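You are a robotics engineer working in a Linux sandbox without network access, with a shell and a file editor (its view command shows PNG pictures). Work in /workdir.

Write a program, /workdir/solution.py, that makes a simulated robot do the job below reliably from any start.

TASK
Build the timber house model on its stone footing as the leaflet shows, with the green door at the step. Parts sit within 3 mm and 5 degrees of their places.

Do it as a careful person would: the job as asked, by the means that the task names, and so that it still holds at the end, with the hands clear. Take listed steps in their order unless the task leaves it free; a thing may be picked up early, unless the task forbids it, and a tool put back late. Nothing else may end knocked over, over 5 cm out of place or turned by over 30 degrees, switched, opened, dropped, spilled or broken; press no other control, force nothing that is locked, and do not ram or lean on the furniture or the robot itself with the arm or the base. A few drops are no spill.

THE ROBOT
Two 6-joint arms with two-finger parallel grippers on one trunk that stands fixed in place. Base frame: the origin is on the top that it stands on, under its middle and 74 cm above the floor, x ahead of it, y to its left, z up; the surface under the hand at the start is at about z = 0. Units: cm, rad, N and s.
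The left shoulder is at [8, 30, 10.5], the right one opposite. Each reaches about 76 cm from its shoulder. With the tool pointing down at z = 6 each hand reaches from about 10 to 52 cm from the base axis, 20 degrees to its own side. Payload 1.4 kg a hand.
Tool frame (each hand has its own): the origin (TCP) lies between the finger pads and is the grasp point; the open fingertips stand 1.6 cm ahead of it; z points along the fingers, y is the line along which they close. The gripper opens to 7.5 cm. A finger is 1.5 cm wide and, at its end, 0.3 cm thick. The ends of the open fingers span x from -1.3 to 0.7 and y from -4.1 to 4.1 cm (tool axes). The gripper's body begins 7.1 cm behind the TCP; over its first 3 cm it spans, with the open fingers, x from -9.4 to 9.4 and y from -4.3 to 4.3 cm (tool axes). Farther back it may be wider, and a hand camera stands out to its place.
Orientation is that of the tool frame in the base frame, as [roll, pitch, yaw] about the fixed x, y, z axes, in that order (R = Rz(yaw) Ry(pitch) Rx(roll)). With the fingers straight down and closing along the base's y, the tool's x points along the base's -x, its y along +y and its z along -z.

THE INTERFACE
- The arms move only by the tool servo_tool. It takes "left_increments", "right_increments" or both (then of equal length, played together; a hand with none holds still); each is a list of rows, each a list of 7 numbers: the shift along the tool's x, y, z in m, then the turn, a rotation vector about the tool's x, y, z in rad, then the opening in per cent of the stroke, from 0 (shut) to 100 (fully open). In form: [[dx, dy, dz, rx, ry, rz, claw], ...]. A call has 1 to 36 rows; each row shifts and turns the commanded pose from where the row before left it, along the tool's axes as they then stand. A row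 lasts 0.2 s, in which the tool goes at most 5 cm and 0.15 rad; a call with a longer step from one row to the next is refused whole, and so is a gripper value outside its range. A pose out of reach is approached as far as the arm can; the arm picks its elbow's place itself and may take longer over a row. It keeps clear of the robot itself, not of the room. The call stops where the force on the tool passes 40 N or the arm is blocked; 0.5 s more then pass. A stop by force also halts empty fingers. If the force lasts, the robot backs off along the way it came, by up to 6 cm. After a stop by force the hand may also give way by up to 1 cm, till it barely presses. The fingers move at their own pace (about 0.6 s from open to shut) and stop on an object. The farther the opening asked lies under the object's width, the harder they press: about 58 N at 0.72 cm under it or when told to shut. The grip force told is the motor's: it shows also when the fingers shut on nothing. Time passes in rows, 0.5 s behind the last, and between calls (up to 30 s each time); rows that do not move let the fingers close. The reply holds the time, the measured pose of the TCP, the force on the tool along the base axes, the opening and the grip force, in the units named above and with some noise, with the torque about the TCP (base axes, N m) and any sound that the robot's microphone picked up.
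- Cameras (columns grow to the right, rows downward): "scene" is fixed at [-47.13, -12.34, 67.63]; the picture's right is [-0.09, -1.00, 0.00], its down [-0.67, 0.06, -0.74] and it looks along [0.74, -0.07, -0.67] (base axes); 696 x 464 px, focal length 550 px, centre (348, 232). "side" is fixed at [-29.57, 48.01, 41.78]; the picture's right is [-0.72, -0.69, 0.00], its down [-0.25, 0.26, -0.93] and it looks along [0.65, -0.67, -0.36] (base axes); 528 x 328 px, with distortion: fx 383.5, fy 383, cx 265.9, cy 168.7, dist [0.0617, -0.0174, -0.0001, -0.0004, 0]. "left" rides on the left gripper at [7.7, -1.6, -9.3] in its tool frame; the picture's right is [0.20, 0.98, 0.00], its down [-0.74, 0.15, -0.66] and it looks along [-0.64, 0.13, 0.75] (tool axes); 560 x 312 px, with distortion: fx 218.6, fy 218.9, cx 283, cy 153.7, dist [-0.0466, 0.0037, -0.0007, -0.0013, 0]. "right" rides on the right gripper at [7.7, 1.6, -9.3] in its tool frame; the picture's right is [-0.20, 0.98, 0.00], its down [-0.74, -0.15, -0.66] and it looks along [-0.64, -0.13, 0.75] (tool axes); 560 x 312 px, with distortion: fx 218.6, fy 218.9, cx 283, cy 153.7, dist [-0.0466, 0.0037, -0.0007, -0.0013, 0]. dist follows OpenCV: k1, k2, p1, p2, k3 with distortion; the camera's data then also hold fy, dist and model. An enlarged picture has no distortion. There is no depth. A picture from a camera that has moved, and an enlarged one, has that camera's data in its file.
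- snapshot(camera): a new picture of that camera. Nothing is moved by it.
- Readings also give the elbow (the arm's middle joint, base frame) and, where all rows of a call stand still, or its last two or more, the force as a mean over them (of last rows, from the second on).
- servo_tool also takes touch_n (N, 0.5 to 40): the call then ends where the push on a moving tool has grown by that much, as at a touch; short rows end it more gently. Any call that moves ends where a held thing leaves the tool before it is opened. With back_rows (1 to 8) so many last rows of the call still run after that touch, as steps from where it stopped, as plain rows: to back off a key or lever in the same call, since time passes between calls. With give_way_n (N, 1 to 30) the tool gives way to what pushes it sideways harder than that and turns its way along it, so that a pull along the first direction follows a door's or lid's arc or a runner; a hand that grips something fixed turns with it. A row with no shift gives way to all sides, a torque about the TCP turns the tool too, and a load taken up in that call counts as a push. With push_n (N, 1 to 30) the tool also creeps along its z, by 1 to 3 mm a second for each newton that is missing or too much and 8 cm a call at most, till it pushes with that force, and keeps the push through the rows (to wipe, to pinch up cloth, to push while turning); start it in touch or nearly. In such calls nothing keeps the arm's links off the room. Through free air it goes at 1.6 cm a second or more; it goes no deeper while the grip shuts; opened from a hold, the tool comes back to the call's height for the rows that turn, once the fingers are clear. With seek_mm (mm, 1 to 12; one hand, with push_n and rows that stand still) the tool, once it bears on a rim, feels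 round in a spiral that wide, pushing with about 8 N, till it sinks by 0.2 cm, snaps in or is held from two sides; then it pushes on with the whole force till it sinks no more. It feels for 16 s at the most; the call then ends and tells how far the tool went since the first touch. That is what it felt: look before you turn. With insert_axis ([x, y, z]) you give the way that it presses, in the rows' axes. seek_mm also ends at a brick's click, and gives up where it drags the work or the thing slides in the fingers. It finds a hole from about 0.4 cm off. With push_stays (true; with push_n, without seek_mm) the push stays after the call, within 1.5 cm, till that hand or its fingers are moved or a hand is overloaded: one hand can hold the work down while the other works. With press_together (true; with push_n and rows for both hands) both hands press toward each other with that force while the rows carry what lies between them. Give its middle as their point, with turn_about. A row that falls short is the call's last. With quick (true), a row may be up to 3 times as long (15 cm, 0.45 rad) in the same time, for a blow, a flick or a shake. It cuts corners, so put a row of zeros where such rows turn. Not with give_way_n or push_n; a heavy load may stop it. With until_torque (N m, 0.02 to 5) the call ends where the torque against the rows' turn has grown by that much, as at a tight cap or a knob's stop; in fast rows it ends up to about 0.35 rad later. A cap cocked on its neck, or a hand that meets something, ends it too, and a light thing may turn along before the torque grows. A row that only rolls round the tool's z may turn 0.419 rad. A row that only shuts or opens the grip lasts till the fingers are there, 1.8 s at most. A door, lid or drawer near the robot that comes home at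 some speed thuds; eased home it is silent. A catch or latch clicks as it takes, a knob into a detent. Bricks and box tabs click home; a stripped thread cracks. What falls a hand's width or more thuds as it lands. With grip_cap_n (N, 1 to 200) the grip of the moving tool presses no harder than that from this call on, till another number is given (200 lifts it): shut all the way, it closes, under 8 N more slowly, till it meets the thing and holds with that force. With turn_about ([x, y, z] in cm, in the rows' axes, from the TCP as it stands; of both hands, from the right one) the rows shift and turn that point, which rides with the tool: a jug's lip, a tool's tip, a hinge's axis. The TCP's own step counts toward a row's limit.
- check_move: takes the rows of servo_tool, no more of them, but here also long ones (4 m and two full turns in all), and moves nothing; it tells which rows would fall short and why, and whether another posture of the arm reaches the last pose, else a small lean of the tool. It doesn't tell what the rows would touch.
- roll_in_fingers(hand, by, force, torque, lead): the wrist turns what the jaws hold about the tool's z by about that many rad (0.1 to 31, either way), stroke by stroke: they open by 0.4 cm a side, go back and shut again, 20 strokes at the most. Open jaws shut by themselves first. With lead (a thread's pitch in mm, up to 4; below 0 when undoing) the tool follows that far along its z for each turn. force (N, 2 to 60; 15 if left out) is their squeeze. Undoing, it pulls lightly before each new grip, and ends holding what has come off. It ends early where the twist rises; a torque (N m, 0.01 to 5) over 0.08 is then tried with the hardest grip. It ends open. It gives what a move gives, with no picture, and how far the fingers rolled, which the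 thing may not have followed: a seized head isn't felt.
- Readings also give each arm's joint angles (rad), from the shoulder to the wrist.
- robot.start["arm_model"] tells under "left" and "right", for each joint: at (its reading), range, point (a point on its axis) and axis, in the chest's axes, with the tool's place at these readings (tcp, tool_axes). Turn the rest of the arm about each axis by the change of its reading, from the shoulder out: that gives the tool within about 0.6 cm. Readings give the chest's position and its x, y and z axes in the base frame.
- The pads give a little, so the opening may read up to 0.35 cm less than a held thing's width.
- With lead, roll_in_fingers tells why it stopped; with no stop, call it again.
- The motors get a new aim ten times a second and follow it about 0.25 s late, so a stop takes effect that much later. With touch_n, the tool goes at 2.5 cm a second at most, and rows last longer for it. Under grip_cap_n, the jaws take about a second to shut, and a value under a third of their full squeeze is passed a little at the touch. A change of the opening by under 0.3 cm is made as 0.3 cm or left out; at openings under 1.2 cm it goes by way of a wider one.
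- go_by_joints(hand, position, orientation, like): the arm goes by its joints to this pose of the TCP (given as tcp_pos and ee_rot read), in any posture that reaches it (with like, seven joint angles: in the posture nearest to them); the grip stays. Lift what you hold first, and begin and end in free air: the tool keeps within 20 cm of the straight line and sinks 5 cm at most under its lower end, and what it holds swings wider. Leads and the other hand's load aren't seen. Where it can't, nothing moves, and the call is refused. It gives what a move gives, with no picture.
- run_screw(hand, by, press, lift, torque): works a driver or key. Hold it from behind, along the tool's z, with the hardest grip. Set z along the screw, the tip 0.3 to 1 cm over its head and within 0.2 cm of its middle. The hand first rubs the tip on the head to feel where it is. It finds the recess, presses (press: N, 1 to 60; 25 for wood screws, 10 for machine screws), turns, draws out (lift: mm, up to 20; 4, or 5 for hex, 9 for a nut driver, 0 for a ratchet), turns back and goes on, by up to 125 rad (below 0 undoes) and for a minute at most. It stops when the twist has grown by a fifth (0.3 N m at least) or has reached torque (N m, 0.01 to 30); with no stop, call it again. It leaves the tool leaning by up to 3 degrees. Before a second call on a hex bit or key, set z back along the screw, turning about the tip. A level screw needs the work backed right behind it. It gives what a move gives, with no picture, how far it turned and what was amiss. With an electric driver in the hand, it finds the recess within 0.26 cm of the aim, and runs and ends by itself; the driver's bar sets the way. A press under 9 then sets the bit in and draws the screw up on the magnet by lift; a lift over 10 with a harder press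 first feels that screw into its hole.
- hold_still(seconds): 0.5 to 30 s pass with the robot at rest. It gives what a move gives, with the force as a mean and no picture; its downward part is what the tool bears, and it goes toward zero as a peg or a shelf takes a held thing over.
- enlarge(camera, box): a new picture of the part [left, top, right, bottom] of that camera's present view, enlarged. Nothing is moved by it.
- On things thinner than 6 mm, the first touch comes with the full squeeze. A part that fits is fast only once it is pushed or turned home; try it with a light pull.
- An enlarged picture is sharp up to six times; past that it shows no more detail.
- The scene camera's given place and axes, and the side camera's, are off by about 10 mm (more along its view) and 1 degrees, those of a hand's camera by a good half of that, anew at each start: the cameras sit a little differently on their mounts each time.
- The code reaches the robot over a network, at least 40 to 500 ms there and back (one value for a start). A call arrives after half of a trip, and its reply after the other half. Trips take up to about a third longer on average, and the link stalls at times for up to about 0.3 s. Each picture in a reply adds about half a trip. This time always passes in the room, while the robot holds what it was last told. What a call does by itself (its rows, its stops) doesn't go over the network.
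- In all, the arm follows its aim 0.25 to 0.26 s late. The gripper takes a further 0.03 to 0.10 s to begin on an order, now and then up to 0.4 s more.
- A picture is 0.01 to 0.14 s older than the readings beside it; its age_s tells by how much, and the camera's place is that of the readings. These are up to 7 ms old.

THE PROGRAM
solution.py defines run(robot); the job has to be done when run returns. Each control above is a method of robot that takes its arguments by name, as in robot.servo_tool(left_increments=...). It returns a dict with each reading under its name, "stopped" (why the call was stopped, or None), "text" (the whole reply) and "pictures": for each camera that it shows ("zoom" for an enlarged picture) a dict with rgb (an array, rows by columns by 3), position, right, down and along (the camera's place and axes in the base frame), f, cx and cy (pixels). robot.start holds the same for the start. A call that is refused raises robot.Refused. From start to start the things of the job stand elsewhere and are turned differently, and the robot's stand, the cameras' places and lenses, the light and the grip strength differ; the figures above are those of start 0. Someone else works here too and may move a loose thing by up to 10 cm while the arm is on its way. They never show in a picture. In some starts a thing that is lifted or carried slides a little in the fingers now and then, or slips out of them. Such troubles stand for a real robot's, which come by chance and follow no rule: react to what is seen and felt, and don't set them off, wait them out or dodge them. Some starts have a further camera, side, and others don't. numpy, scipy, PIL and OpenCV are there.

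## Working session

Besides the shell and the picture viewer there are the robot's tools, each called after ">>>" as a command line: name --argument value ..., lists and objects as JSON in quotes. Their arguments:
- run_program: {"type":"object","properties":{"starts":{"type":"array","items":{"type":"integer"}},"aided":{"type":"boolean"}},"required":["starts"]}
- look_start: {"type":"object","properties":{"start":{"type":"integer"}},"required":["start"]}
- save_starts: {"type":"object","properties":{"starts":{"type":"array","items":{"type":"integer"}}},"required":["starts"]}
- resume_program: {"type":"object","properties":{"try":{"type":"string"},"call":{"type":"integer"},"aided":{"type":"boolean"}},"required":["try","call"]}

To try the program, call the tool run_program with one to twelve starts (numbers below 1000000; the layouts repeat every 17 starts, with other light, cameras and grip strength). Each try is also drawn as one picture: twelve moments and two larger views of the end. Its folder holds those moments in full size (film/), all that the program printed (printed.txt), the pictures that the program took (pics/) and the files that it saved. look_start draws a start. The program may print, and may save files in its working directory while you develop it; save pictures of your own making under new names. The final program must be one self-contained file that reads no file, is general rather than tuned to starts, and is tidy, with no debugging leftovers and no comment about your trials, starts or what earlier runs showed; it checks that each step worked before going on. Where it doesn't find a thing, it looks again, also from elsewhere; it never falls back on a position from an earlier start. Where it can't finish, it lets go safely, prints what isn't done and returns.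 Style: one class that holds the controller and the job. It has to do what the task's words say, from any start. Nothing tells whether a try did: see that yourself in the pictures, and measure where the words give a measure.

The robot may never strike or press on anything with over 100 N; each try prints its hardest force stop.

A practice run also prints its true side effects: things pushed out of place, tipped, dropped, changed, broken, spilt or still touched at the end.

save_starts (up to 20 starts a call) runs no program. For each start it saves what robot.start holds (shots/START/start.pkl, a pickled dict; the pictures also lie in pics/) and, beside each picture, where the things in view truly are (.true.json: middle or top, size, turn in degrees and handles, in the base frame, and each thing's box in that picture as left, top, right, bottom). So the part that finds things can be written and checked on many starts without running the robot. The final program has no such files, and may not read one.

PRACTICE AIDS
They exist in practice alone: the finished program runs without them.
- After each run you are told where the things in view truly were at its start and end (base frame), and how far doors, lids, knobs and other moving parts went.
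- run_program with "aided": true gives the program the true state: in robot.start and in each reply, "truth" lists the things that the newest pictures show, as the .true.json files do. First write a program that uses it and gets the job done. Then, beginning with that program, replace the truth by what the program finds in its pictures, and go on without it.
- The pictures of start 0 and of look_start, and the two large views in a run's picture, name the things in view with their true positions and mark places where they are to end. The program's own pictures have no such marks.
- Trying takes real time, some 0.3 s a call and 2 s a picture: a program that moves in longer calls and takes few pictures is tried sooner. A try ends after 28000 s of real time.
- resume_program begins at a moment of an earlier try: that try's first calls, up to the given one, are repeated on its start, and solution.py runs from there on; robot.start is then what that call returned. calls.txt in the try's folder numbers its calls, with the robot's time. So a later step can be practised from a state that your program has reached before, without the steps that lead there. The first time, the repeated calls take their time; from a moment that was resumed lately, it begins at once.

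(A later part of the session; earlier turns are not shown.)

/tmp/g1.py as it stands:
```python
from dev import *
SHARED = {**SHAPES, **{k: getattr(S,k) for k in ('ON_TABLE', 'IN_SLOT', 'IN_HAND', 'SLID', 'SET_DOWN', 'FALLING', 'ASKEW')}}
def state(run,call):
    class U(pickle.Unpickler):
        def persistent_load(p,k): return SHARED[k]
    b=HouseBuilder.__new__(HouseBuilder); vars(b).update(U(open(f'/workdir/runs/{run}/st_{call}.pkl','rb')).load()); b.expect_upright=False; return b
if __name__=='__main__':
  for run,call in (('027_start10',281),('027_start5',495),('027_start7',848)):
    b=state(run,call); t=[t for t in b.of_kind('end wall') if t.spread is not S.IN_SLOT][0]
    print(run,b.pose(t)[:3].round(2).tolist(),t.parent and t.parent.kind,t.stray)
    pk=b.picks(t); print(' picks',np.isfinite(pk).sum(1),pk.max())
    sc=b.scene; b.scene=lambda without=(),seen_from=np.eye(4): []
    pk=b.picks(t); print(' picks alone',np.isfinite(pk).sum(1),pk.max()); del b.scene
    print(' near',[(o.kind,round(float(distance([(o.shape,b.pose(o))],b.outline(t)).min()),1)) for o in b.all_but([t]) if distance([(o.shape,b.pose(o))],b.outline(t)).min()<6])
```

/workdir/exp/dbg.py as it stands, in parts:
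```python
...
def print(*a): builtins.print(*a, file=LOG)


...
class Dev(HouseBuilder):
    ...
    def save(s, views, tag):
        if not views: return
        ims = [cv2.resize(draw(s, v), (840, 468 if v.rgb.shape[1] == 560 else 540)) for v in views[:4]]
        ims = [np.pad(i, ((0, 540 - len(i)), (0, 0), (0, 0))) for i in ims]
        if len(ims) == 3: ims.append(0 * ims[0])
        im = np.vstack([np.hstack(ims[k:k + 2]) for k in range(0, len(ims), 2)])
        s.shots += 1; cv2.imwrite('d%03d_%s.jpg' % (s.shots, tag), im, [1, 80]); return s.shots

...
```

```bash
cd /workdir && grep -n "attempt" src/c_filter.py; grep -n "for attempt" -A28 src/c_filter.py | head -60
```

```text
27:        self.attempts = []  # the arm and the tool's pose of each move that failed since a part was last put in
262:        for attempt in range(5):
262:        for attempt in range(5):
263-            found = [e for e in (self.evidence(view, wanted, cov) for view in views) if e]
264-            if not found:
265-                return
266-            edges = Record(**{key: np.concatenate([vars(e)[key] for e in found]) for key in vars(found[0])})
267-            step = self.search(edges, cov)
268-            rows = np.arange(len(edges.slopes))
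269-            for gate in (2.5, 1.8, 1.3, 1.1, 1.1):
270-                gate = gate * np.sqrt(edges.noise + 0.88)
271-                misses = edges.places - (edges.slopes @ step)[:, None]
272-                scores = edges.likeness * np.exp(-0.5 * (misses / gate[:, None]) ** 2)
273-                nearest = scores.argmax(1)
274-                weights = edges.weights * scores[rows, nearest] / edges.noise
275-                weights /= 1 + misses[rows, nearest] ** 2 / (4 * edges.noise)
276-                gained = edges.slopes.T @ (weights[:, None] * edges.slopes)
277-                step = np.linalg.solve(prior + gained,
278-                                       edges.slopes.T @ (weights * edges.places[rows, nearest]) - prior @ moved)
279-            self.correct(step)
280-            moved += step
281-            cov = inv(prior + gained / 4)
282-            if np.abs(edges.slopes @ step).max() < 3 and edges.coarse.max() == 1:
283-                break
284-        cov = inv(prior + gained)
285-        self.cov = (cov + cov.T) / 2
286-        hits = [np.minimum(2 * (edges.likeness * np.exp(-0.5 * ((misses - aside) / gate[:, None]) ** 2)).max(1), 1)
287-                for aside in (0, -10, -5, 5, 10)]
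288-        chance = 0.8 * np.mean(hits[1:], axis=0)
289-        for index in wanted:
290-            weights = edges.weights * edges.telling * (edges.thing == index)
```

```bash
cd /workdir && sed -i '262s/for attempt in range(5)/for _ in range(5)/' src/c_filter.py && ./mkfinal && ./py /tmp/chk.py && cp solution.py /tmp/final_v12.py && rm -rf /tmp/src_v12 && cp -r src /tmp/src_v12
```

```text
['HouseBuilder']
undefined self attrs set()
unused methods {'work', '__init__'}
unused attrs set()
unused top {'run'}
undefined names set()
unused imports set()
attrs never read {None}
```

>>> run_program --starts '[155,156,157,158,159,160,161,162,163,201,202,204]'

```text
start 155: the program ran to its end; ended at 1363 s after 900 calls; force stops 0; side effects: none; picture: runs/042_start155/film.png
truly, at the start (base frame, cm): stone footing middle [33.0, 16.0, 1.3], turned -82.0 degrees; corner post middle [22.2, 29.7, 4.9], turned -108.0 degrees; corner post middle [16.7, 28.9, 4.9], turned 38.0 degrees; corner post middle [17.4, 39.3, 4.9], turned -73.0 degrees; corner post middle [20.2, 48.8, 4.9], turned -23.0 degrees; window wall middle [39.9, 42.8, 3.9], turned 6.0 degrees; end wall middle [40.6, 37.3, 3.9], turned 6.0 degrees; end wall middle [39.3, 48.3, 3.9], turned 6.0 degrees; door wall middle [38.7, 53.7, 3.9], turned 6.0 degrees; wall plate middle [12.5, 5.4, 0.5], turned -95.0 degrees; wall plate middle [19.2, -2.4, 0.5], turned -88.0 degrees; gable middle [40.8, -0.4, 2.3], turned -87.0 degrees; gable middle [41.4, -6.6, 2.3], turned -89.0 degrees; ridge beam middle [31.5, -12.8, 2.6], turned -77.0 degrees; roof middle [49.6, -20.4, 3.2], turned -123.0 degrees; chimney middle [35.1, -26.0, 1.5], turned -111.0 degrees
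truly, at the end (base frame, cm): stone footing middle [33.0, 16.0, 1.3], turned -82.0 degrees; corner post middle [37.8, 10.6, 5.7], turned 97.0 degrees; corner post middle [28.2, 21.4, 5.7], turned -82.0 degrees; corner post middle [36.2, 22.5, 5.7], turned -172.0 degrees; corner post middle [29.8, 9.5, 5.7], turned 8.0 degrees; window wall middle [37.0, 16.5, 5.3], turned -82.0 degrees; end wall middle [32.3, 21.9, 5.3], turned 8.0 degrees; end wall middle [33.9, 10.1, 5.3], turned 8.0 degrees; door wall middle [29.0, 15.5, 5.3], turned -82.0 degrees; wall plate middle [37.0, 16.5, 9.1], turned 98.0 degrees; wall plate middle [29.0, 15.5, 9.1], turned -82.0 degrees; gable middle [32.2, 22.0, 11.9], turned -82.0 degrees; gable middle [33.9, 10.1, 11.9], turned -82.0 degrees; ridge beam middle [33.0, 16.0, 15.0], turned -82.0 degrees; roof middle [33.0, 16.0, 13.0], turned -82.0 degrees; chimney middle [33.0, 16.0, 17.7], turned -83.0 degrees
The house is built.

start 156: the program ran to its end; ended at 1156 s after 928 calls; force stops 0; side effects: none; picture: runs/042_start156/film.png
truly, at the start (base frame, cm): stone footing middle [35.0, 16.6, 1.3], turned -105.0 degrees; corner post middle [21.8, 31.1, 4.9], turned -75.0 degrees; corner post middle [25.2, 37.7, 4.9], turned -28.0 degrees; corner post middle [19.0, 46.4, 4.9], turned -94.0 degrees; corner post middle [21.9, 50.6, 4.9], turned -1.0 degrees; window wall middle [34.6, 38.4, 3.9], turned -7.0 degrees; end wall middle [33.9, 32.9, 3.9], turned -7.0 degrees; end wall middle [35.2, 43.9, 3.9], turned -7.0 degrees; door wall middle [35.8, 49.3, 3.9], turned -7.0 degrees; wall plate middle [9.1, 5.7, 0.5], turned -85.0 degrees; wall plate middle [16.8, -3.2, 0.5], turned -92.0 degrees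; gable middle [39.4, -2.2, 2.3], turned -83.0 degrees; gable middle [41.4, -8.7, 2.3], turned -99.0 degrees; ridge beam middle [28.6, -7.8, 2.6], turned -94.0 degrees; roof middle [41.6, -24.7, 3.2], turned -112.0 degrees; chimney middle [23.7, -13.4, 1.5], turned -56.0 degrees
truly, at the end (base frame, cm): stone footing middle [35.0, 16.6, 1.3], turned -105.0 degrees; corner post middle [32.8, 23.5, 5.7], turned -105.0 degrees; corner post middle [29.6, 11.9, 5.7], turned -17.0 degrees; corner post middle [40.5, 21.4, 5.7], turned 165.0 degrees; corner post middle [37.3, 9.8, 5.7], turned 75.0 degrees; window wall middle [39.0, 15.7, 5.3], turned -105.0 degrees; end wall middle [36.6, 22.4, 5.3], turned -15.0 degrees; end wall middle [33.5, 10.8, 5.3], turned -15.0 degrees; door wall middle [31.2, 17.7, 5.3], turned -105.0 degrees; wall plate middle [31.2, 17.7, 9.1], turned -105.0 degrees; gable middle [36.6, 22.4, 11.9], turned -105.0 degrees; gable middle [33.4, 10.9, 11.9], turned -105.0 degrees; ridge beam middle [35.0, 16.6, 15.0], turned -105.0 degrees; roof middle [35.0, 16.7, 13.0], turned -105.0 degrees; chimney middle [35.0, 16.7, 17.7], turned -15.0 degrees; wall holder middle [34.9, 41.2, 1.1], turned -97.0 degrees
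The house is built.

start 157: the program ran to its end; ended at 1362 s after 972 calls; force stops 0; side effects: none; picture: runs/042_start157/film.png
truly, at the start (base frame, cm): stone footing middle [37.5, 13.5, 1.3], turned -88.0 degrees; corner post middle [24.6, 28.9, 4.9], turned -124.0 degrees; corner post middle [17.3, 37.4, 4.9], turned 30.0 degrees; corner post middle [16.5, 42.1, 4.9], turned -61.0 degrees; corner post middle [13.7, 48.5, 4.9], turned 32.0 degrees; window wall middle [36.3, 41.1, 3.9], turned -1.0 degrees; end wall middle [36.2, 35.6, 3.9], turned -1.0 degrees; end wall middle [36.4, 46.6, 3.9], turned -1.0 degrees; door wall middle [36.5, 52.1, 3.9], turned -1.0 degrees; wall plate middle [16.8, -9.1, 0.5], turned -54.0 degrees; wall plate middle [26.4, -9.8, 0.5], turned -90.0 degrees; gable middle [39.3, 0.2, 2.3], turned -89.0 degrees; gable middle [42.5, -10.4, 2.3], turned -87.0 degrees; ridge beam middle [32.3, -10.8, 2.6], turned -74.0 degrees; roof middle [48.1, -23.8, 3.2], turned -77.0 degrees; chimney middle [17.7, -21.9, 1.5], turned -89.0 degrees
truly, at the end (base frame, cm): stone footing middle [37.5, 13.5, 1.3], turned -88.0 degrees; corner post middle [33.2, 19.4, 5.7], turned -88.0 degrees; corner post middle [41.7, 7.7, 5.7], turned 93.0 degrees; corner post middle [41.2, 19.7, 5.7], turned -178.0 degrees; corner post middle [33.8, 7.4, 5.7], turned 2.0 degrees; window wall middle [41.5, 13.7, 5.3], turned -88.0 degrees; end wall middle [37.2, 19.6, 5.3], turned 2.0 degrees; end wall middle [37.7, 7.5, 5.3], turned 3.0 degrees; door wall middle [33.5, 13.4, 5.3], turned -88.0 degrees; wall plate middle [41.5, 13.6, 9.1], turned 92.0 degrees; wall plate middle [33.6, 13.4, 9.1], turned -88.0 degrees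; gable middle [37.3, 19.6, 11.9], turned -88.0 degrees; gable middle [37.7, 7.5, 11.9], turned -88.0 degrees; ridge beam middle [37.5, 13.5, 15.0], turned -88.0 degrees; roof middle [37.5, 13.5, 13.0], turned -88.0 degrees; chimney middle [37.6, 13.5, 17.7], turned 2.0 degrees
The house is built.

start 158: the program ran to its end; ended at 1184 s after 986 calls; force stops 0; side effects: none; picture: runs/042_start158/film.png
truly, at the start (base frame, cm): stone footing middle [35.6, 12.7, 1.3], turned -93.0 degrees; corner post middle [20.6, 30.3, 4.9], turned -70.0 degrees; corner post middle [35.2, 26.2, 4.9], turned 18.0 degrees; corner post middle [26.2, 39.1, 4.9], turned -106.0 degrees; corner post middle [27.9, 56.0, 4.9], turned 17.0 degrees; window wall middle [37.8, 41.6, 3.9], turned -8.0 degrees; end wall middle [37.1, 36.1, 3.9], turned -8.0 degrees; end wall middle [38.5, 47.0, 3.9], turned -8.0 degrees; door wall middle [39.3, 52.5, 3.9], turned -8.0 degrees; wall plate middle [20.1, 5.9, 0.5], turned -93.0 degrees; wall plate middle [24.7, -8.0, 0.5], turned -90.0 degrees; gable middle [38.8, -1.6, 2.3], turned -99.0 degrees; gable middle [40.5, -6.5, 2.3], turned -90.0 degrees; ridge beam middle [28.8, -9.8, 2.6], turned -84.0 degrees; roof middle [48.9, -20.4, 3.2], turned -102.0 degrees; chimney middle [28.4, -22.3, 1.5], turned -79.0 degrees
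truly, at the end (base frame, cm): stone footing middle [35.6, 12.7, 1.3], turned -93.0 degrees; corner post middle [32.0, 18.9, 5.7], turned -93.0 degrees; corner post middle [39.2, 6.5, 5.7], turned 86.0 degrees; corner post middle [40.0, 18.4, 5.7], turned 176.0 degrees; corner post middle [31.2, 6.9, 5.7], turned -3.0 degrees; window wall middle [39.6, 12.5, 5.3], turned -94.0 degrees; end wall middle [35.3, 6.7, 5.3], turned -3.0 degrees; end wall middle [36.0, 18.7, 5.3], turned -4.0 degrees; door wall middle [31.6, 13.0, 5.3], turned -94.0 degrees; wall plate middle [31.6, 12.9, 9.1], turned 86.0 degrees; wall plate middle [39.7, 12.5, 9.1], turned -94.0 degrees; gable middle [36.0, 18.7, 11.9], turned -94.0 degrees; gable middle [35.3, 6.8, 11.9], turned -94.0 degrees; ridge beam middle [35.6, 12.7, 15.0], turned -93.0 degrees; roof middle [35.6, 12.7, 13.0], turned -94.0 degrees; chimney middle [35.6, 12.7, 17.7], turned -93.0 degrees
The house is built.

start 159: the program ran to its end; ended at 1410 s after 1032 calls; force stops 0; side effects: none; picture: runs/042_start159/film.png
truly, at the start (base frame, cm): stone footing middle [38.3, 15.4, 1.3], turned -111.0 degrees; corner post middle [17.1, 23.7, 4.9], turned -99.0 degrees; corner post middle [24.3, 38.1, 4.9], turned 26.0 degrees; corner post middle [31.1, 43.1, 4.9], turned -125.0 degrees; corner post middle [31.8, 55.0, 4.9], turned 25.0 degrees; window wall middle [42.7, 37.1, 3.9], turned 14.0 degrees; end wall middle [44.0, 31.7, 3.9], turned 14.0 degrees; end wall middle [41.4, 42.4, 3.9], turned 14.0 degrees; door wall middle [40.1, 47.8, 3.9], turned 14.0 degrees; wall plate middle [15.4, -9.9, 0.5], turned -68.0 degrees; wall plate middle [25.1, -10.1, 0.5], turned -95.0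 degrees; gable middle [38.6, -0.4, 2.3], turned -94.0 degrees; gable middle [39.4, -7.4, 2.3], turned -83.0 degrees; ridge beam middle [28.9, -8.5, 2.6], turned -90.0 degrees; roof middle [42.6, -22.2, 3.2], turned -112.0 degrees; chimney middle [29.1, -26.9, 1.5], turned -125.0 degrees
truly, at the end (base frame, cm): stone footing middle [38.3, 15.4, 1.3], turned -111.0 degrees; corner post middle [36.7, 22.4, 5.7], turned -111.0 degrees; corner post middle [39.8, 8.3, 5.7], turned 69.0 degrees; corner post middle [44.2, 19.5, 5.7], turned 159.0 degrees; corner post middle [32.4, 11.3, 5.7], turned -22.0 degrees; window wall middle [42.0, 13.9, 5.3], turned -112.0 degrees; end wall middle [36.1, 9.8, 5.3], turned -22.0 degrees; end wall middle [40.5, 21.0, 5.3], turned -21.0 degrees; door wall middle [34.6, 16.8, 5.3], turned -112.0 degrees; wall plate middle [42.0, 13.9, 9.1], turned 69.0 degrees; wall plate middle [34.6, 16.9, 9.1], turned -112.0 degrees; gable middle [36.1, 9.8, 11.9], turned -112.0 degrees; gable middle [40.5, 21.0, 11.9], turned -111.0 degrees; ridge beam middle [38.2, 15.4, 15.0], turned 69.0 degrees; roof middle [38.2, 15.3, 13.0], turned -111.0 degrees; chimney middle [38.3, 15.4, 17.7], turned -112.0 degrees
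The house is built.

start 160: the program ran to its end; ended at 1286 s after 1004 calls; force stops 0; side effects: none; picture: runs/042_start160/film.png
truly, at the start (base frame, cm): stone footing middle [33.9, 15.8, 1.3], turned -86.0 degrees; corner post middle [19.5, 28.4, 4.9], turned -54.0 degrees; corner post middle [29.3, 43.5, 4.9], turned -26.0 degrees; corner post middle [20.9, 41.5, 4.9], turned -93.0 degrees; corner post middle [26.1, 54.1, 4.9], turned 8.0 degrees; window wall middle [38.8, 42.7, 3.9], turned 4.0 degrees; end wall middle [39.1, 37.2, 3.9], turned 4.0 degrees; end wall middle [38.4, 48.2, 3.9], turned 4.0 degrees; door wall middle [38.0, 53.7, 3.9], turned 4.0 degrees; wall plate middle [19.7, -0.2, 0.5], turned -90.0 degrees; wall plate middle [24.4, -7.2, 0.5], turned -89.0 degrees; gable middle [41.2, -0.6, 2.3], turned -95.0 degrees; gable middle [41.1, -6.7, 2.3], turned -86.0 degrees; ridge beam middle [31.0, -9.5, 2.6], turned -83.0 degrees; roof middle [44.8, -21.5, 3.2], turned -73.0 degrees; chimney middle [30.2, -26.3, 1.5], turned -75.0 degrees
truly, at the end (base frame, cm): stone footing middle [33.9, 15.8, 1.3], turned -86.0 degrees; corner post middle [37.6, 22.1, 5.7], turned -176.0 degrees; corner post middle [29.5, 21.6, 5.7], turned -86.0 degrees; corner post middle [38.3, 10.1, 5.7], turned 93.0 degrees; corner post middle [30.3, 9.6, 5.7], turned 4.0 degrees; window wall middle [37.9, 16.1, 5.3], turned -86.0 degrees; end wall middle [33.5, 21.8, 5.3], turned 3.0 degrees; end wall middle [34.2, 9.9, 5.3], turned 4.0 degrees; door wall middle [29.8, 15.6, 5.3], turned -86.0 degrees; wall plate middle [37.9, 16.1, 9.1], turned 94.0 degrees; wall plate middle [29.9, 15.6, 9.1], turned -86.0 degrees;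 gable middle [34.3, 9.9, 11.9], turned -87.0 degrees; gable middle [33.5, 21.8, 11.9], turned -87.0 degrees; ridge beam middle [33.9, 15.8, 15.0], turned -86.0 degrees; roof middle [33.9, 15.8, 13.0], turned -86.0 degrees; chimney middle [34.0, 15.8, 17.7], turned -86.0 degrees
The house is built.

start 161: the program ran to its end; ended at 1111 s after 911 calls; force stops 0; side effects: none; picture: runs/042_start161/film.png
truly, at the start (base frame, cm): stone footing middle [37.2, 15.1, 1.3], turned -85.0 degrees; corner post middle [34.5, 34.0, 4.9], turned -72.0 degrees; corner post middle [20.2, 27.1, 4.9], turned 6.0 degrees; corner post middle [20.3, 35.4, 4.9], turned -111.0 degrees; corner post middle [14.6, 39.4, 4.9], turned 16.0 degrees; window wall middle [44.0, 38.6, 3.9], turned 4.0 degrees; end wall middle [44.4, 33.2, 3.9], turned 4.0 degrees; end wall middle [43.6, 44.1, 3.9], turned 4.0 degrees; door wall middle [43.2, 49.6, 3.9], turned 4.0 degrees; wall plate middle [19.1, -0.8, 0.5], turned -81.0 degrees; wall plate middle [24.5, -6.6, 0.5], turned -95.0 degrees; gable middle [40.1, 0.6, 2.3], turned -96.0 degrees; gable middle [38.8, -8.1, 2.3], turned -56.0 degrees; ridge beam middle [29.6, -8.6, 2.6], turned -100.0 degrees; roof middle [41.6, -22.6, 3.2], turned -88.0 degrees; chimney middle [22.4, -22.0, 1.5], turned -110.0 degrees
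truly, at the end (base frame, cm): stone footing middle [37.2, 15.1, 1.3], turned -85.0 degrees; corner post middle [33.7, 8.8, 5.7], turned 4.0 degrees; corner post middle [41.7, 9.5, 5.7], turned 94.0 degrees; corner post middle [40.7, 21.4, 5.7], turned -175.0 degrees; corner post middle [32.7, 20.8, 5.7], turned -85.0 degrees; window wall middle [41.2, 15.5, 5.3], turned -86.0 degrees; end wall middle [36.8, 21.2, 5.3], turned 5.0 degrees; end wall middle [37.7, 9.2, 5.3], turned 5.0 degrees; door wall middle [33.3, 14.8, 5.3], turned -86.0 degrees; wall plate middle [41.2, 15.5, 9.1], turned 95.0 degrees; wall plate middle [33.2, 14.8, 9.1], turned -85.0 degrees; gable middle [36.7, 21.2, 11.9], turned -85.0 degrees; gable middle [37.7, 9.2, 11.9], turned -85.0 degrees; ridge beam middle [37.2, 15.2, 15.0], turned -85.0 degrees; roof middle [37.2, 15.1, 13.0], turned -85.0 degrees; chimney middle [37.2, 15.2, 17.7], turned 5.0 degrees
The house is built.

start 162: the program ran to its end; ended at 1379 s after 1003 calls; force stops 0; side effects: none; picture: runs/042_start162/film.png
truly, at the start (base frame, cm): stone footing middle [35.6, 14.9, 1.3], turned -67.0 degrees; corner post middle [14.5, 21.9, 4.9], turned -68.0 degrees; corner post middle [28.5, 30.8, 4.9], turned -6.0 degrees; corner post middle [18.7, 36.5, 4.9], turned -128.0 degrees; corner post middle [28.1, 51.6, 4.9], turned -23.0 degrees; window wall middle [36.3, 42.9, 3.9], turned -6.0 degrees; end wall middle [35.7, 37.4, 3.9], turned -6.0 degrees; end wall middle [36.9, 48.3, 3.9], turned -6.0 degrees; door wall middle [37.5, 53.8, 3.9], turned -6.0 degrees; wall plate middle [18.3, -0.7, 0.5], turned -78.0 degrees; wall plate middle [24.4, -7.1, 0.5], turned -96.0 degrees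; gable middle [41.3, -1.3, 2.3], turned -103.0 degrees; gable middle [37.5, -7.0, 2.3], turned -91.0 degrees; ridge beam middle [29.5, -8.0, 2.6], turned -90.0 degrees; roof middle [50.3, -23.9, 3.2], turned -112.0 degrees; chimney middle [30.4, -23.7, 1.5], turned -129.0 degrees
truly, at the end (base frame, cm): stone footing middle [35.6, 14.9, 1.3], turned -67.0 degrees; corner post middle [29.5, 18.9, 5.7], turned -67.0 degrees; corner post middle [41.7, 11.0, 5.7], turned 113.0 degrees; corner post middle [36.9, 22.0, 5.7], turned -157.0 degrees; corner post middle [34.3, 7.8, 5.7], turned 23.0 degrees; window wall middle [39.3, 16.5, 5.3], turned -66.0 degrees; end wall middle [33.2, 20.4, 5.3], turned 23.0 degrees; end wall middle [38.0, 9.3, 5.3], turned 23.0 degrees; door wall middle [31.9, 13.4, 5.3], turned -67.0 degrees; wall plate middle [31.9, 13.4, 9.1], turned -67.0 degrees; wall plate middle [39.3, 16.5, 9.1], turned -67.0 degrees; gable middle [38.0, 9.4, 11.9], turned -67.0 degrees; gable middle [33.2, 20.5, 11.9], turned -67.0 degrees; ridge beam middle [35.6, 15.0, 15.0], turned -67.0 degrees; roof middle [35.6, 15.0, 13.0], turned -67.0 degrees; chimney middle [35.6, 15.0, 17.7], turned -67.0 degrees
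The house is built.

start 163: the program ran to its end; ended at 1194 s after 989 calls; force stops 0; side effects: none; picture: runs/042_start163/film.png
truly, at the start (base frame, cm): stone footing middle [36.2, 15.8, 1.3], turned -56.0 degrees; corner post middle [29.0, 33.2, 4.9], turned -80.0 degrees; corner post middle [23.0, 34.8, 4.9], turned -15.0 degrees; corner post middle [28.6, 41.6, 4.9], turned -60.0 degrees; corner post middle [13.0, 47.0, 4.9], turned -27.0 degrees; window wall middle [37.3, 42.2, 3.9], turned 2.0 degrees; end wall middle [37.5, 36.7, 3.9], turned 2.0 degrees; end wall middle [37.2, 47.7, 3.9], turned 2.0 degrees; door wall middle [37.0, 53.2, 3.9], turned 2.0 degrees; wall plate middle [15.0, -0.6, 0.5], turned -104.0 degrees; wall plate middle [22.4, -6.7, 0.5], turned -101.0 degrees; gable middle [37.9, -2.3, 2.3], turned -90.0 degrees; gable middle [37.7, -8.6, 2.3], turned -90.0 degrees; ridge beam middle [28.7, -9.2, 2.6], turned -85.0 degrees; roof middle [46.9, -23.2, 3.2], turned -66.0 degrees; chimney middle [18.0, -22.6, 1.5], turned -118.0 degrees
truly, at the end (base frame, cm): stone footing middle [36.2, 15.8, 1.3], turned -56.0 degrees; corner post middle [42.9, 13.0, 5.7], turned 124.0 degrees; corner post middle [29.6, 18.6, 5.7], turned -56.0 degrees; corner post middle [36.3, 23.0, 5.7], turned -147.0 degrees; corner post middle [36.2, 8.6, 5.7], turned 34.0 degrees; window wall middle [39.5, 18.0, 5.3], turned -57.0 degrees; end wall middle [32.9, 20.8, 5.3], turned 33.0 degrees; end wall middle [39.5, 10.8, 5.3], turned 33.0 degrees; door wall middle [32.9, 13.7, 5.3], turned -57.0 degrees; wall plate middle [39.6, 17.9, 9.1], turned -57.0 degrees; wall plate middle [32.9, 13.6, 9.1], turned -57.0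 degrees; gable middle [32.9, 20.8, 11.9], turned -57.0 degrees; gable middle [39.5, 10.8, 11.9], turned -57.0 degrees; ridge beam middle [36.2, 15.8, 15.0], turned -57.0 degrees; roof middle [36.2, 15.9, 13.0], turned -57.0 degrees; chimney middle [36.3, 15.8, 17.7], turned -57.0 degrees
The house is built.

start 201: the program ran to its end; ended at 1148 s after 922 calls; force stops 0; side effects: none; picture: runs/042_start201/film.png
truly, at the start (base frame, cm): stone footing middle [30.2, -13.0, 1.3], turned -36.0 degrees; corner post middle [12.1, -19.0, 4.9], turned -56.0 degrees; corner post middle [2.4, -9.2, 4.9], turned 13.0 degrees; corner post middle [1.1, -17.6, 4.9], turned -6.0 degrees; corner post middle [-2.0, -12.1, 4.9], turned 65.0 degrees; window wall middle [11.9, 4.6, 3.9], turned 38.0 degrees; end wall middle [15.4, 0.3, 3.9], turned 38.0 degrees; end wall middle [8.5, 8.9, 3.9], turned 38.0 degrees; door wall middle [5.1, 13.2, 3.9], turned 38.0 degrees; wall plate middle [26.5, -46.3, 0.5], turned -10.0 degrees; wall plate middle [29.3, -34.2, 0.5], turned -34.0 degrees; gable middle [42.9, -22.4, 2.3], turned -58.0 degrees; gable middle [48.7, -28.7, 2.3], turned -48.0 degrees; ridge beam middle [42.9, -36.8, 2.6], turned -45.0 degrees; roof middle [66.8, -29.8, 3.2], turned -49.0 degrees; chimney middle [56.5, -46.3, 1.5], turned -81.0 degrees
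truly, at the end (base frame, cm): stone footing middle [30.2, -13.0, 1.3], turned -36.0 degrees; corner post middle [23.1, -12.7, 5.7], turned -36.0 degrees; corner post middle [37.5, -13.3, 5.7], turned 144.0 degrees; corner post middle [27.8, -6.3, 5.7], turned -126.0 degrees; corner post middle [32.8, -19.8, 5.7], turned 54.0 degrees; window wall middle [32.7, -9.8, 5.3], turned 144.0 degrees; end wall middle [35.1, -16.6, 5.3], turned 54.0 degrees; end wall middle [25.5, -9.5, 5.3], turned 54.0 degrees; door wall middle [27.9, -16.3, 5.3], turned -36.0 degrees; wall plate middle [27.9, -16.3, 9.1], turned 144.0 degrees; wall plate middle [32.6, -9.8, 9.1], turned 144.0 degrees; gable middle [35.1, -16.5, 11.9], turned -36.0 degrees; gable middle [25.4, -9.5, 11.9], turned -36.0 degrees; ridge beam middle [30.2, -13.0, 15.0], turned -36.0 degrees; roof middle [30.3, -13.0, 13.0], turned -36.0 degrees; chimney middle [30.2, -12.9, 17.7], turned -36.0 degrees
The house is built.

start 202: the program ran to its end; ended at 1202 s after 954 calls; force stops 0; side effects: none; picture: runs/042_start202/film.png
truly, at the start (base frame, cm): stone footing middle [40.3, -2.6, 1.3], turned -90.0 degrees; corner post middle [21.6, 13.8, 4.9], turned -104.0 degrees; corner post middle [22.9, 18.8, 4.9], turned 31.0 degrees; corner post middle [13.1, 18.6, 4.9], turned -112.0 degrees; corner post middle [18.9, 32.2, 4.9], turned 7.0 degrees; window wall middle [40.9, 20.2, 3.9], turned -13.0 degrees; end wall middle [39.7, 14.9, 3.9], turned -13.0 degrees; end wall middle [42.2, 25.6, 3.9], turned -13.0 degrees; door wall middle [43.5, 30.9, 3.9], turned -13.0 degrees; wall plate middle [20.0, -18.7, 0.5], turned -97.0 degrees; wall plate middle [24.7, -28.0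, 0.5], turned -90.0 degrees; gable middle [39.3, -21.8, 2.3], turned -81.0 degrees; gable middle [39.1, -28.2, 2.3], turned -94.0 degrees; ridge beam middle [30.0, -26.1, 2.6], turned -88.0 degrees; roof middle [45.1, -41.4, 3.2], turned -78.0 degrees; chimney middle [30.9, -38.2, 1.5], turned -111.0 degrees
truly, at the end (base frame, cm): stone footing middle [40.3, -2.6, 1.3], turned -90.0 degrees; corner post middle [36.3, -8.6, 5.7], turned 0.0 degrees; corner post middle [44.3, -8.6, 5.7], turned 90.0 degrees; corner post middle [44.2, 3.4, 5.7], turned 180.0 degrees; corner post middle [36.2, 3.4, 5.7], turned -90.0 degrees; window wall middle [44.3, -2.6, 5.3], turned -90.0 degrees; end wall middle [40.3, -8.6, 5.3], turned -180.0 degrees; end wall middle [40.2, 3.4, 5.3], turned 1.0 degrees; door wall middle [36.3, -2.6, 5.3], turned -90.0 degrees; wall plate middle [44.2, -2.6, 9.1], turned 90.0 degrees; wall plate middle [36.2, -2.6, 9.1], turned -90.0 degrees; gable middle [40.2, 3.5, 11.9], turned -90.0 degrees; gable middle [40.3, -8.6, 11.9], turned -90.0 degrees; ridge beam middle [40.2, -2.5, 15.0], turned -90.0 degrees; roof middle [40.2, -2.5, 13.0], turned 90.0 degrees; chimney middle [40.3, -2.6, 17.7], turned 180.0 degrees
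The house is built.

start 204: the program ran to its end; ended at 1601 s after 1120 calls; force stops 0; side effects: none; picture: runs/042_start204/film.png
truly, at the start (base frame, cm): stone footing middle [26.8, -14.1, 1.3], turned -40.0 degrees; corner post middle [10.8, -15.2, 4.9], turned -28.0 degrees; corner post middle [-7.4, -19.5, 1.0], turned -59.0 degrees; corner post middle [7.3, -8.6, 4.9], turned -19.0 degrees; corner post middle [-8.7, -7.5, 4.9], turned 81.0 degrees; window wall middle [10.4, 6.6, 3.9], turned 48.0 degrees; end wall middle [14.5, 3.0, 3.9], turned 48.0 degrees; end wall middle [6.3, 10.3, 3.9], turned 48.0 degrees; door wall middle [2.2, 13.9, 3.9], turned 48.0 degrees; wall plate middle [28.9, -37.5, 0.5], turned -29.0 degrees; wall plate middle [21.3, -38.1, 0.5], turned -46.0 degrees; gable middle [43.3, -21.4, 2.3], turned -50.0 degrees; gable middle [48.3, -27.3, 2.3], turned -39.0 degrees; ridge beam middle [40.3, -34.9, 2.6], turned -48.0 degrees; roof middle [67.1, -28.9, 3.2], turned -39.0 degrees; chimney middle [44.1, -47.4, 1.5], turned -79.0 degrees
truly, at the end (base frame, cm): stone footing middle [26.8, -14.1, 1.3], turned -40.0 degrees; corner post middle [24.8, -7.2, 5.7], turned -130.0 degrees; corner post middle [28.8, -21.0, 5.7], turned 50.0 degrees; corner post middle [34.0, -14.9, 5.7], turned 140.0 degrees; corner post middle [19.6, -13.3, 5.7], turned -41.0 degrees; window wall middle [29.5, -11.0, 5.3], turned 140.0 degrees; end wall middle [31.3, -17.9, 5.3], turned 50.0 degrees; end wall middle [22.3, -10.2, 5.3], turned 50.0 degrees; door wall middle [24.2, -17.2, 5.3], turned -40.0 degrees; wall plate middle [24.1, -17.2, 9.1], turned 140.0 degrees; wall plate middle [29.4, -11.0, 9.1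], turned 140.0 degrees; gable middle [22.2, -10.2, 11.9], turned -40.0 degrees; gable middle [31.3, -18.0, 11.9], turned -40.0 degrees; ridge beam middle [26.7, -14.1, 15.0], turned -40.0 degrees; roof middle [26.7, -14.0, 13.0], turned -40.0 degrees; chimney middle [26.8, -14.0, 17.7], turned -40.0 degrees
The house is built.
```

```bash
cd /workdir && cmp solution.py /tmp/final_v12.py && ls runs/042_start155 runs/042_start155/film && python3 -c "
from PIL import Image
import glob
print(Image.open('runs/042_start155/film.png').size)
for f in sorted(glob.glob('runs/042_start155/film/*')): print(f, Image.open(f).size)
"; ls runs/042_start155/pics | wc -l; ls runs/042_start155/pics | head; cat runs/042_start*/printed.txt
```

```text
runs/042_start155:
calls.txt
film
film.png
pics
printed.txt
solution.py

runs/042_start155/film:
00_0s.png
01_39s.png
02_83s.png
03_125s.png
04_216s.png
05_312s.png
06_448s.png
07_618s.png
08_857s.png
09_1002s.png
10_1173s.png
11_1363s.png
(1280, 1000)
runs/042_start155/film/00_0s.png (640, 400)
runs/042_start155/film/01_39s.png (640, 400)
runs/042_start155/film/02_83s.png (640, 400)
runs/042_start155/film/03_125s.png (640, 400)
runs/042_start155/film/04_216s.png (640, 400)
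runs/042_start155/film/05_312s.png (640, 400)
runs/042_start155/film/06_448s.png (640, 400)
runs/042_start155/film/07_618s.png (640, 400)
runs/042_start155/film/08_857s.png (640, 400)
runs/042_start155/film/09_1002s.png (640, 400)
runs/042_start155/film/10_1173s.png (640, 400)
runs/042_start155/film/11_1363s.png (640, 400)
1056
000_left.json
000_left.png
000_right.json
000_right.png
000_scene.json
000_scene.png
000_side.json
000_side.png
004_zoom.json
004_zoom.png
The house is built.
The house is built.
The house is built.
The house is built.
The house is built.
The house is built.
The house is built.
The house is built.
The house is built.
The house is built.
The house is built.
The house is built.
```

View /workdir/runs/042_start156/film.png

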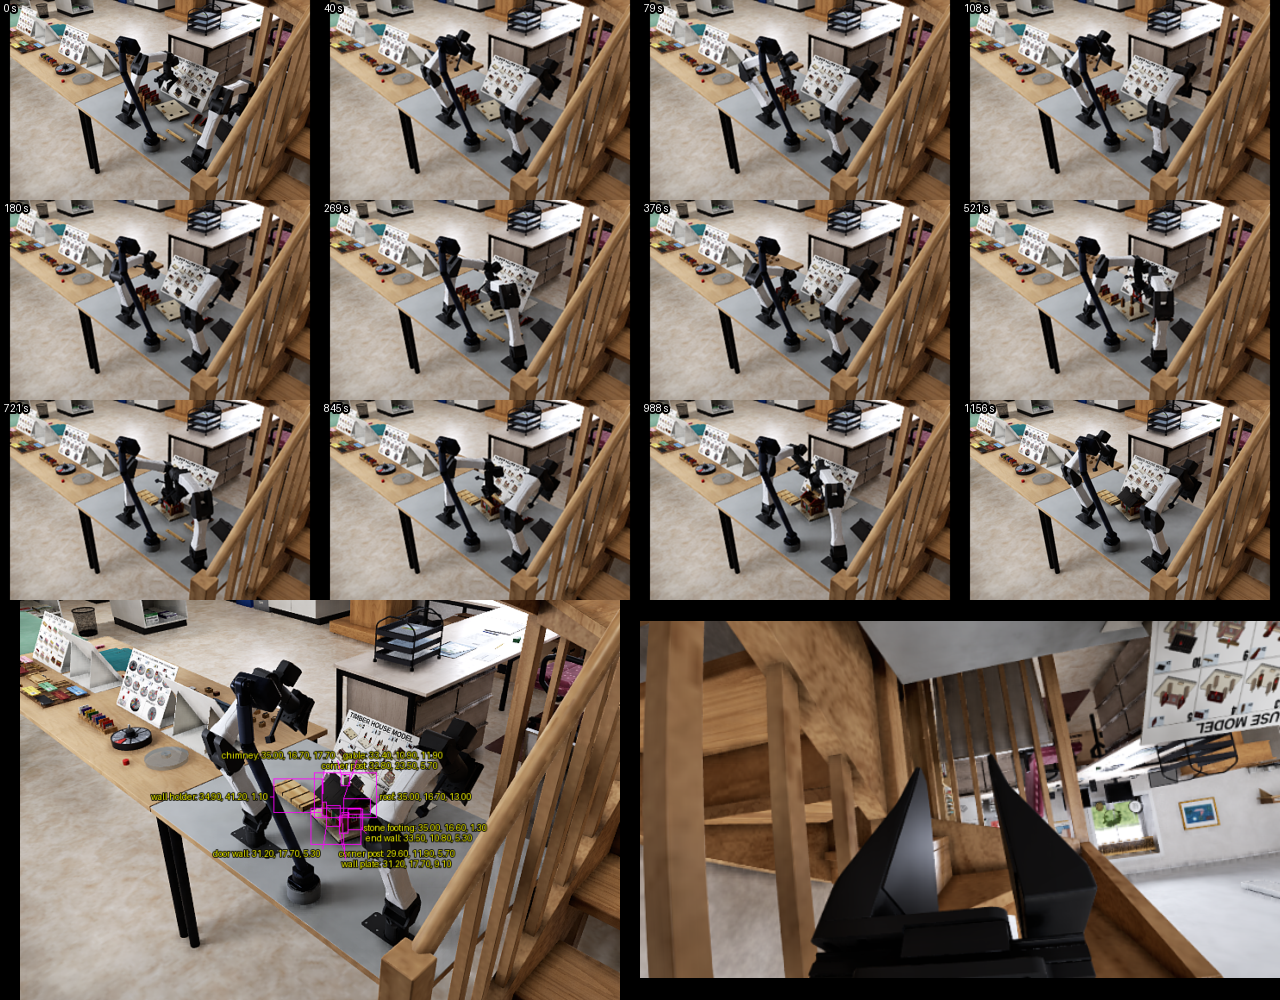

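```bash
cd /workdir && cat > /tmp/m42.py <<'EOF'
from PIL import Image, ImageDraw
import glob,sys
runs=sorted(glob.glob('runs/%s_start*'%sys.argv[1]))
for part in range(0,len(runs),6):
    M=Image.new('RGB',(4*480,3*360))
    for i,r in enumerate(runs[part:part+6]):
        fs=sorted(glob.glob(r+'/film/*'))
        for j,f in enumerate((fs[1],fs[-1])):
            im=Image.open(f).convert('RGB').crop((140,40,580,370)).resize((480,360),Image.LANCZOS)
            ImageDraw.Draw(im).text((4,4),r[5:]+' '+f.split('/')[-1],fill=(255,255,0))
            M.paste(im,(((i%2)*2+j)*480,(i//2)*360))
    M.save('v/m%d.png'%(part//6))
EOF
./py /tmp/m42.py 042; head -30 runs/042_start156/calls.txt; cat /tmp/c5.py | head -40
```

```text
1 3.0 s servo_tool
2 6.0 s servo_tool
3 6.2 s enlarge
4 6.3 s enlarge
5 6.7 s check_move
6 11.6 s servo_tool
7 11.7 s enlarge
8 12.0 s check_move
9 15.6 s servo_tool
10 15.7 s enlarge
11 15.9 s check_move
12 19.6 s servo_tool
13 19.9 s check_move
14 24.5 s servo_tool
15 24.6 s enlarge
16 25.0 s check_move
17 30.8 s servo_tool
18 30.9 s enlarge
19 31.1 s check_move
20 34.7 s servo_tool
21 40.3 s check_move
22 44.5 s servo_tool
23 44.6 s enlarge
24 45.1 s check_move
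25 52.3 s servo_tool
26 52.4 s enlarge
27 52.6 s check_move
28 56.8 s servo_tool
29 57.9 s check_move
30 62.3 s servo_tool
import sys; sys.path.insert(0,'/tmp')
from g1 import *
import re
b=state('039_start153',975); t=b.of_kind('roof')[0]; L=b.of_kind('leaflet')[0]; way=unit(np.array([-0.67,0.55,0.51]))
print([ (h,round(float(distance([(L.shape,b.pose(L))],b.outline(t)+h*way).min()),1)) for h in range(0,28,2)])
steps=b.undone(); p=b.choose([t],steps[0][1]); print(p.worth,p.index, b.rise(t,b.pose(t),b.pose(t)@p.grasp,way))
for d in sorted(glob.glob('/workdir/runs/0[23][0-9]_start*')):
    calls=sorted(int(re.search(r'st_(\d+)',f)[1]) for f in glob.glob(d+'/st_*.pkl'))
    if len(calls)<20 or int(d.split('/')[-1][:3])<29: continue
    out=[]
    try:
        A,B=[state(d.split('/')[-1],c) for c in (calls[1],calls[-1])]
        for k in ('leaflet','rack'):
            a,c=[inv(s.pose(s.things[0]))@s.pose(s.of_kind(k)[0]) for s in (A,B)]; a2,c2=[s.pose(s.of_kind(k)[0]) for s in (A,B)]
            m=min(np.linalg.norm((a-c)[:2,3]),np.linalg.norm((a2-c2)[:2,3]))
            if m>0.8: out.append((k,round(float(m),1),round(float(angle_of(inv(a2)@c2)/DEG))))
    except Exception as e: out.append(repr(e)[:50])
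    n=len(re.findall(r"doubt \[[^\n]*leaflet",open(d+'/log.txt').read()))
    if out or n: print(d.split('/')[-1],int(d.split('start')[1])%17,out,n)
```

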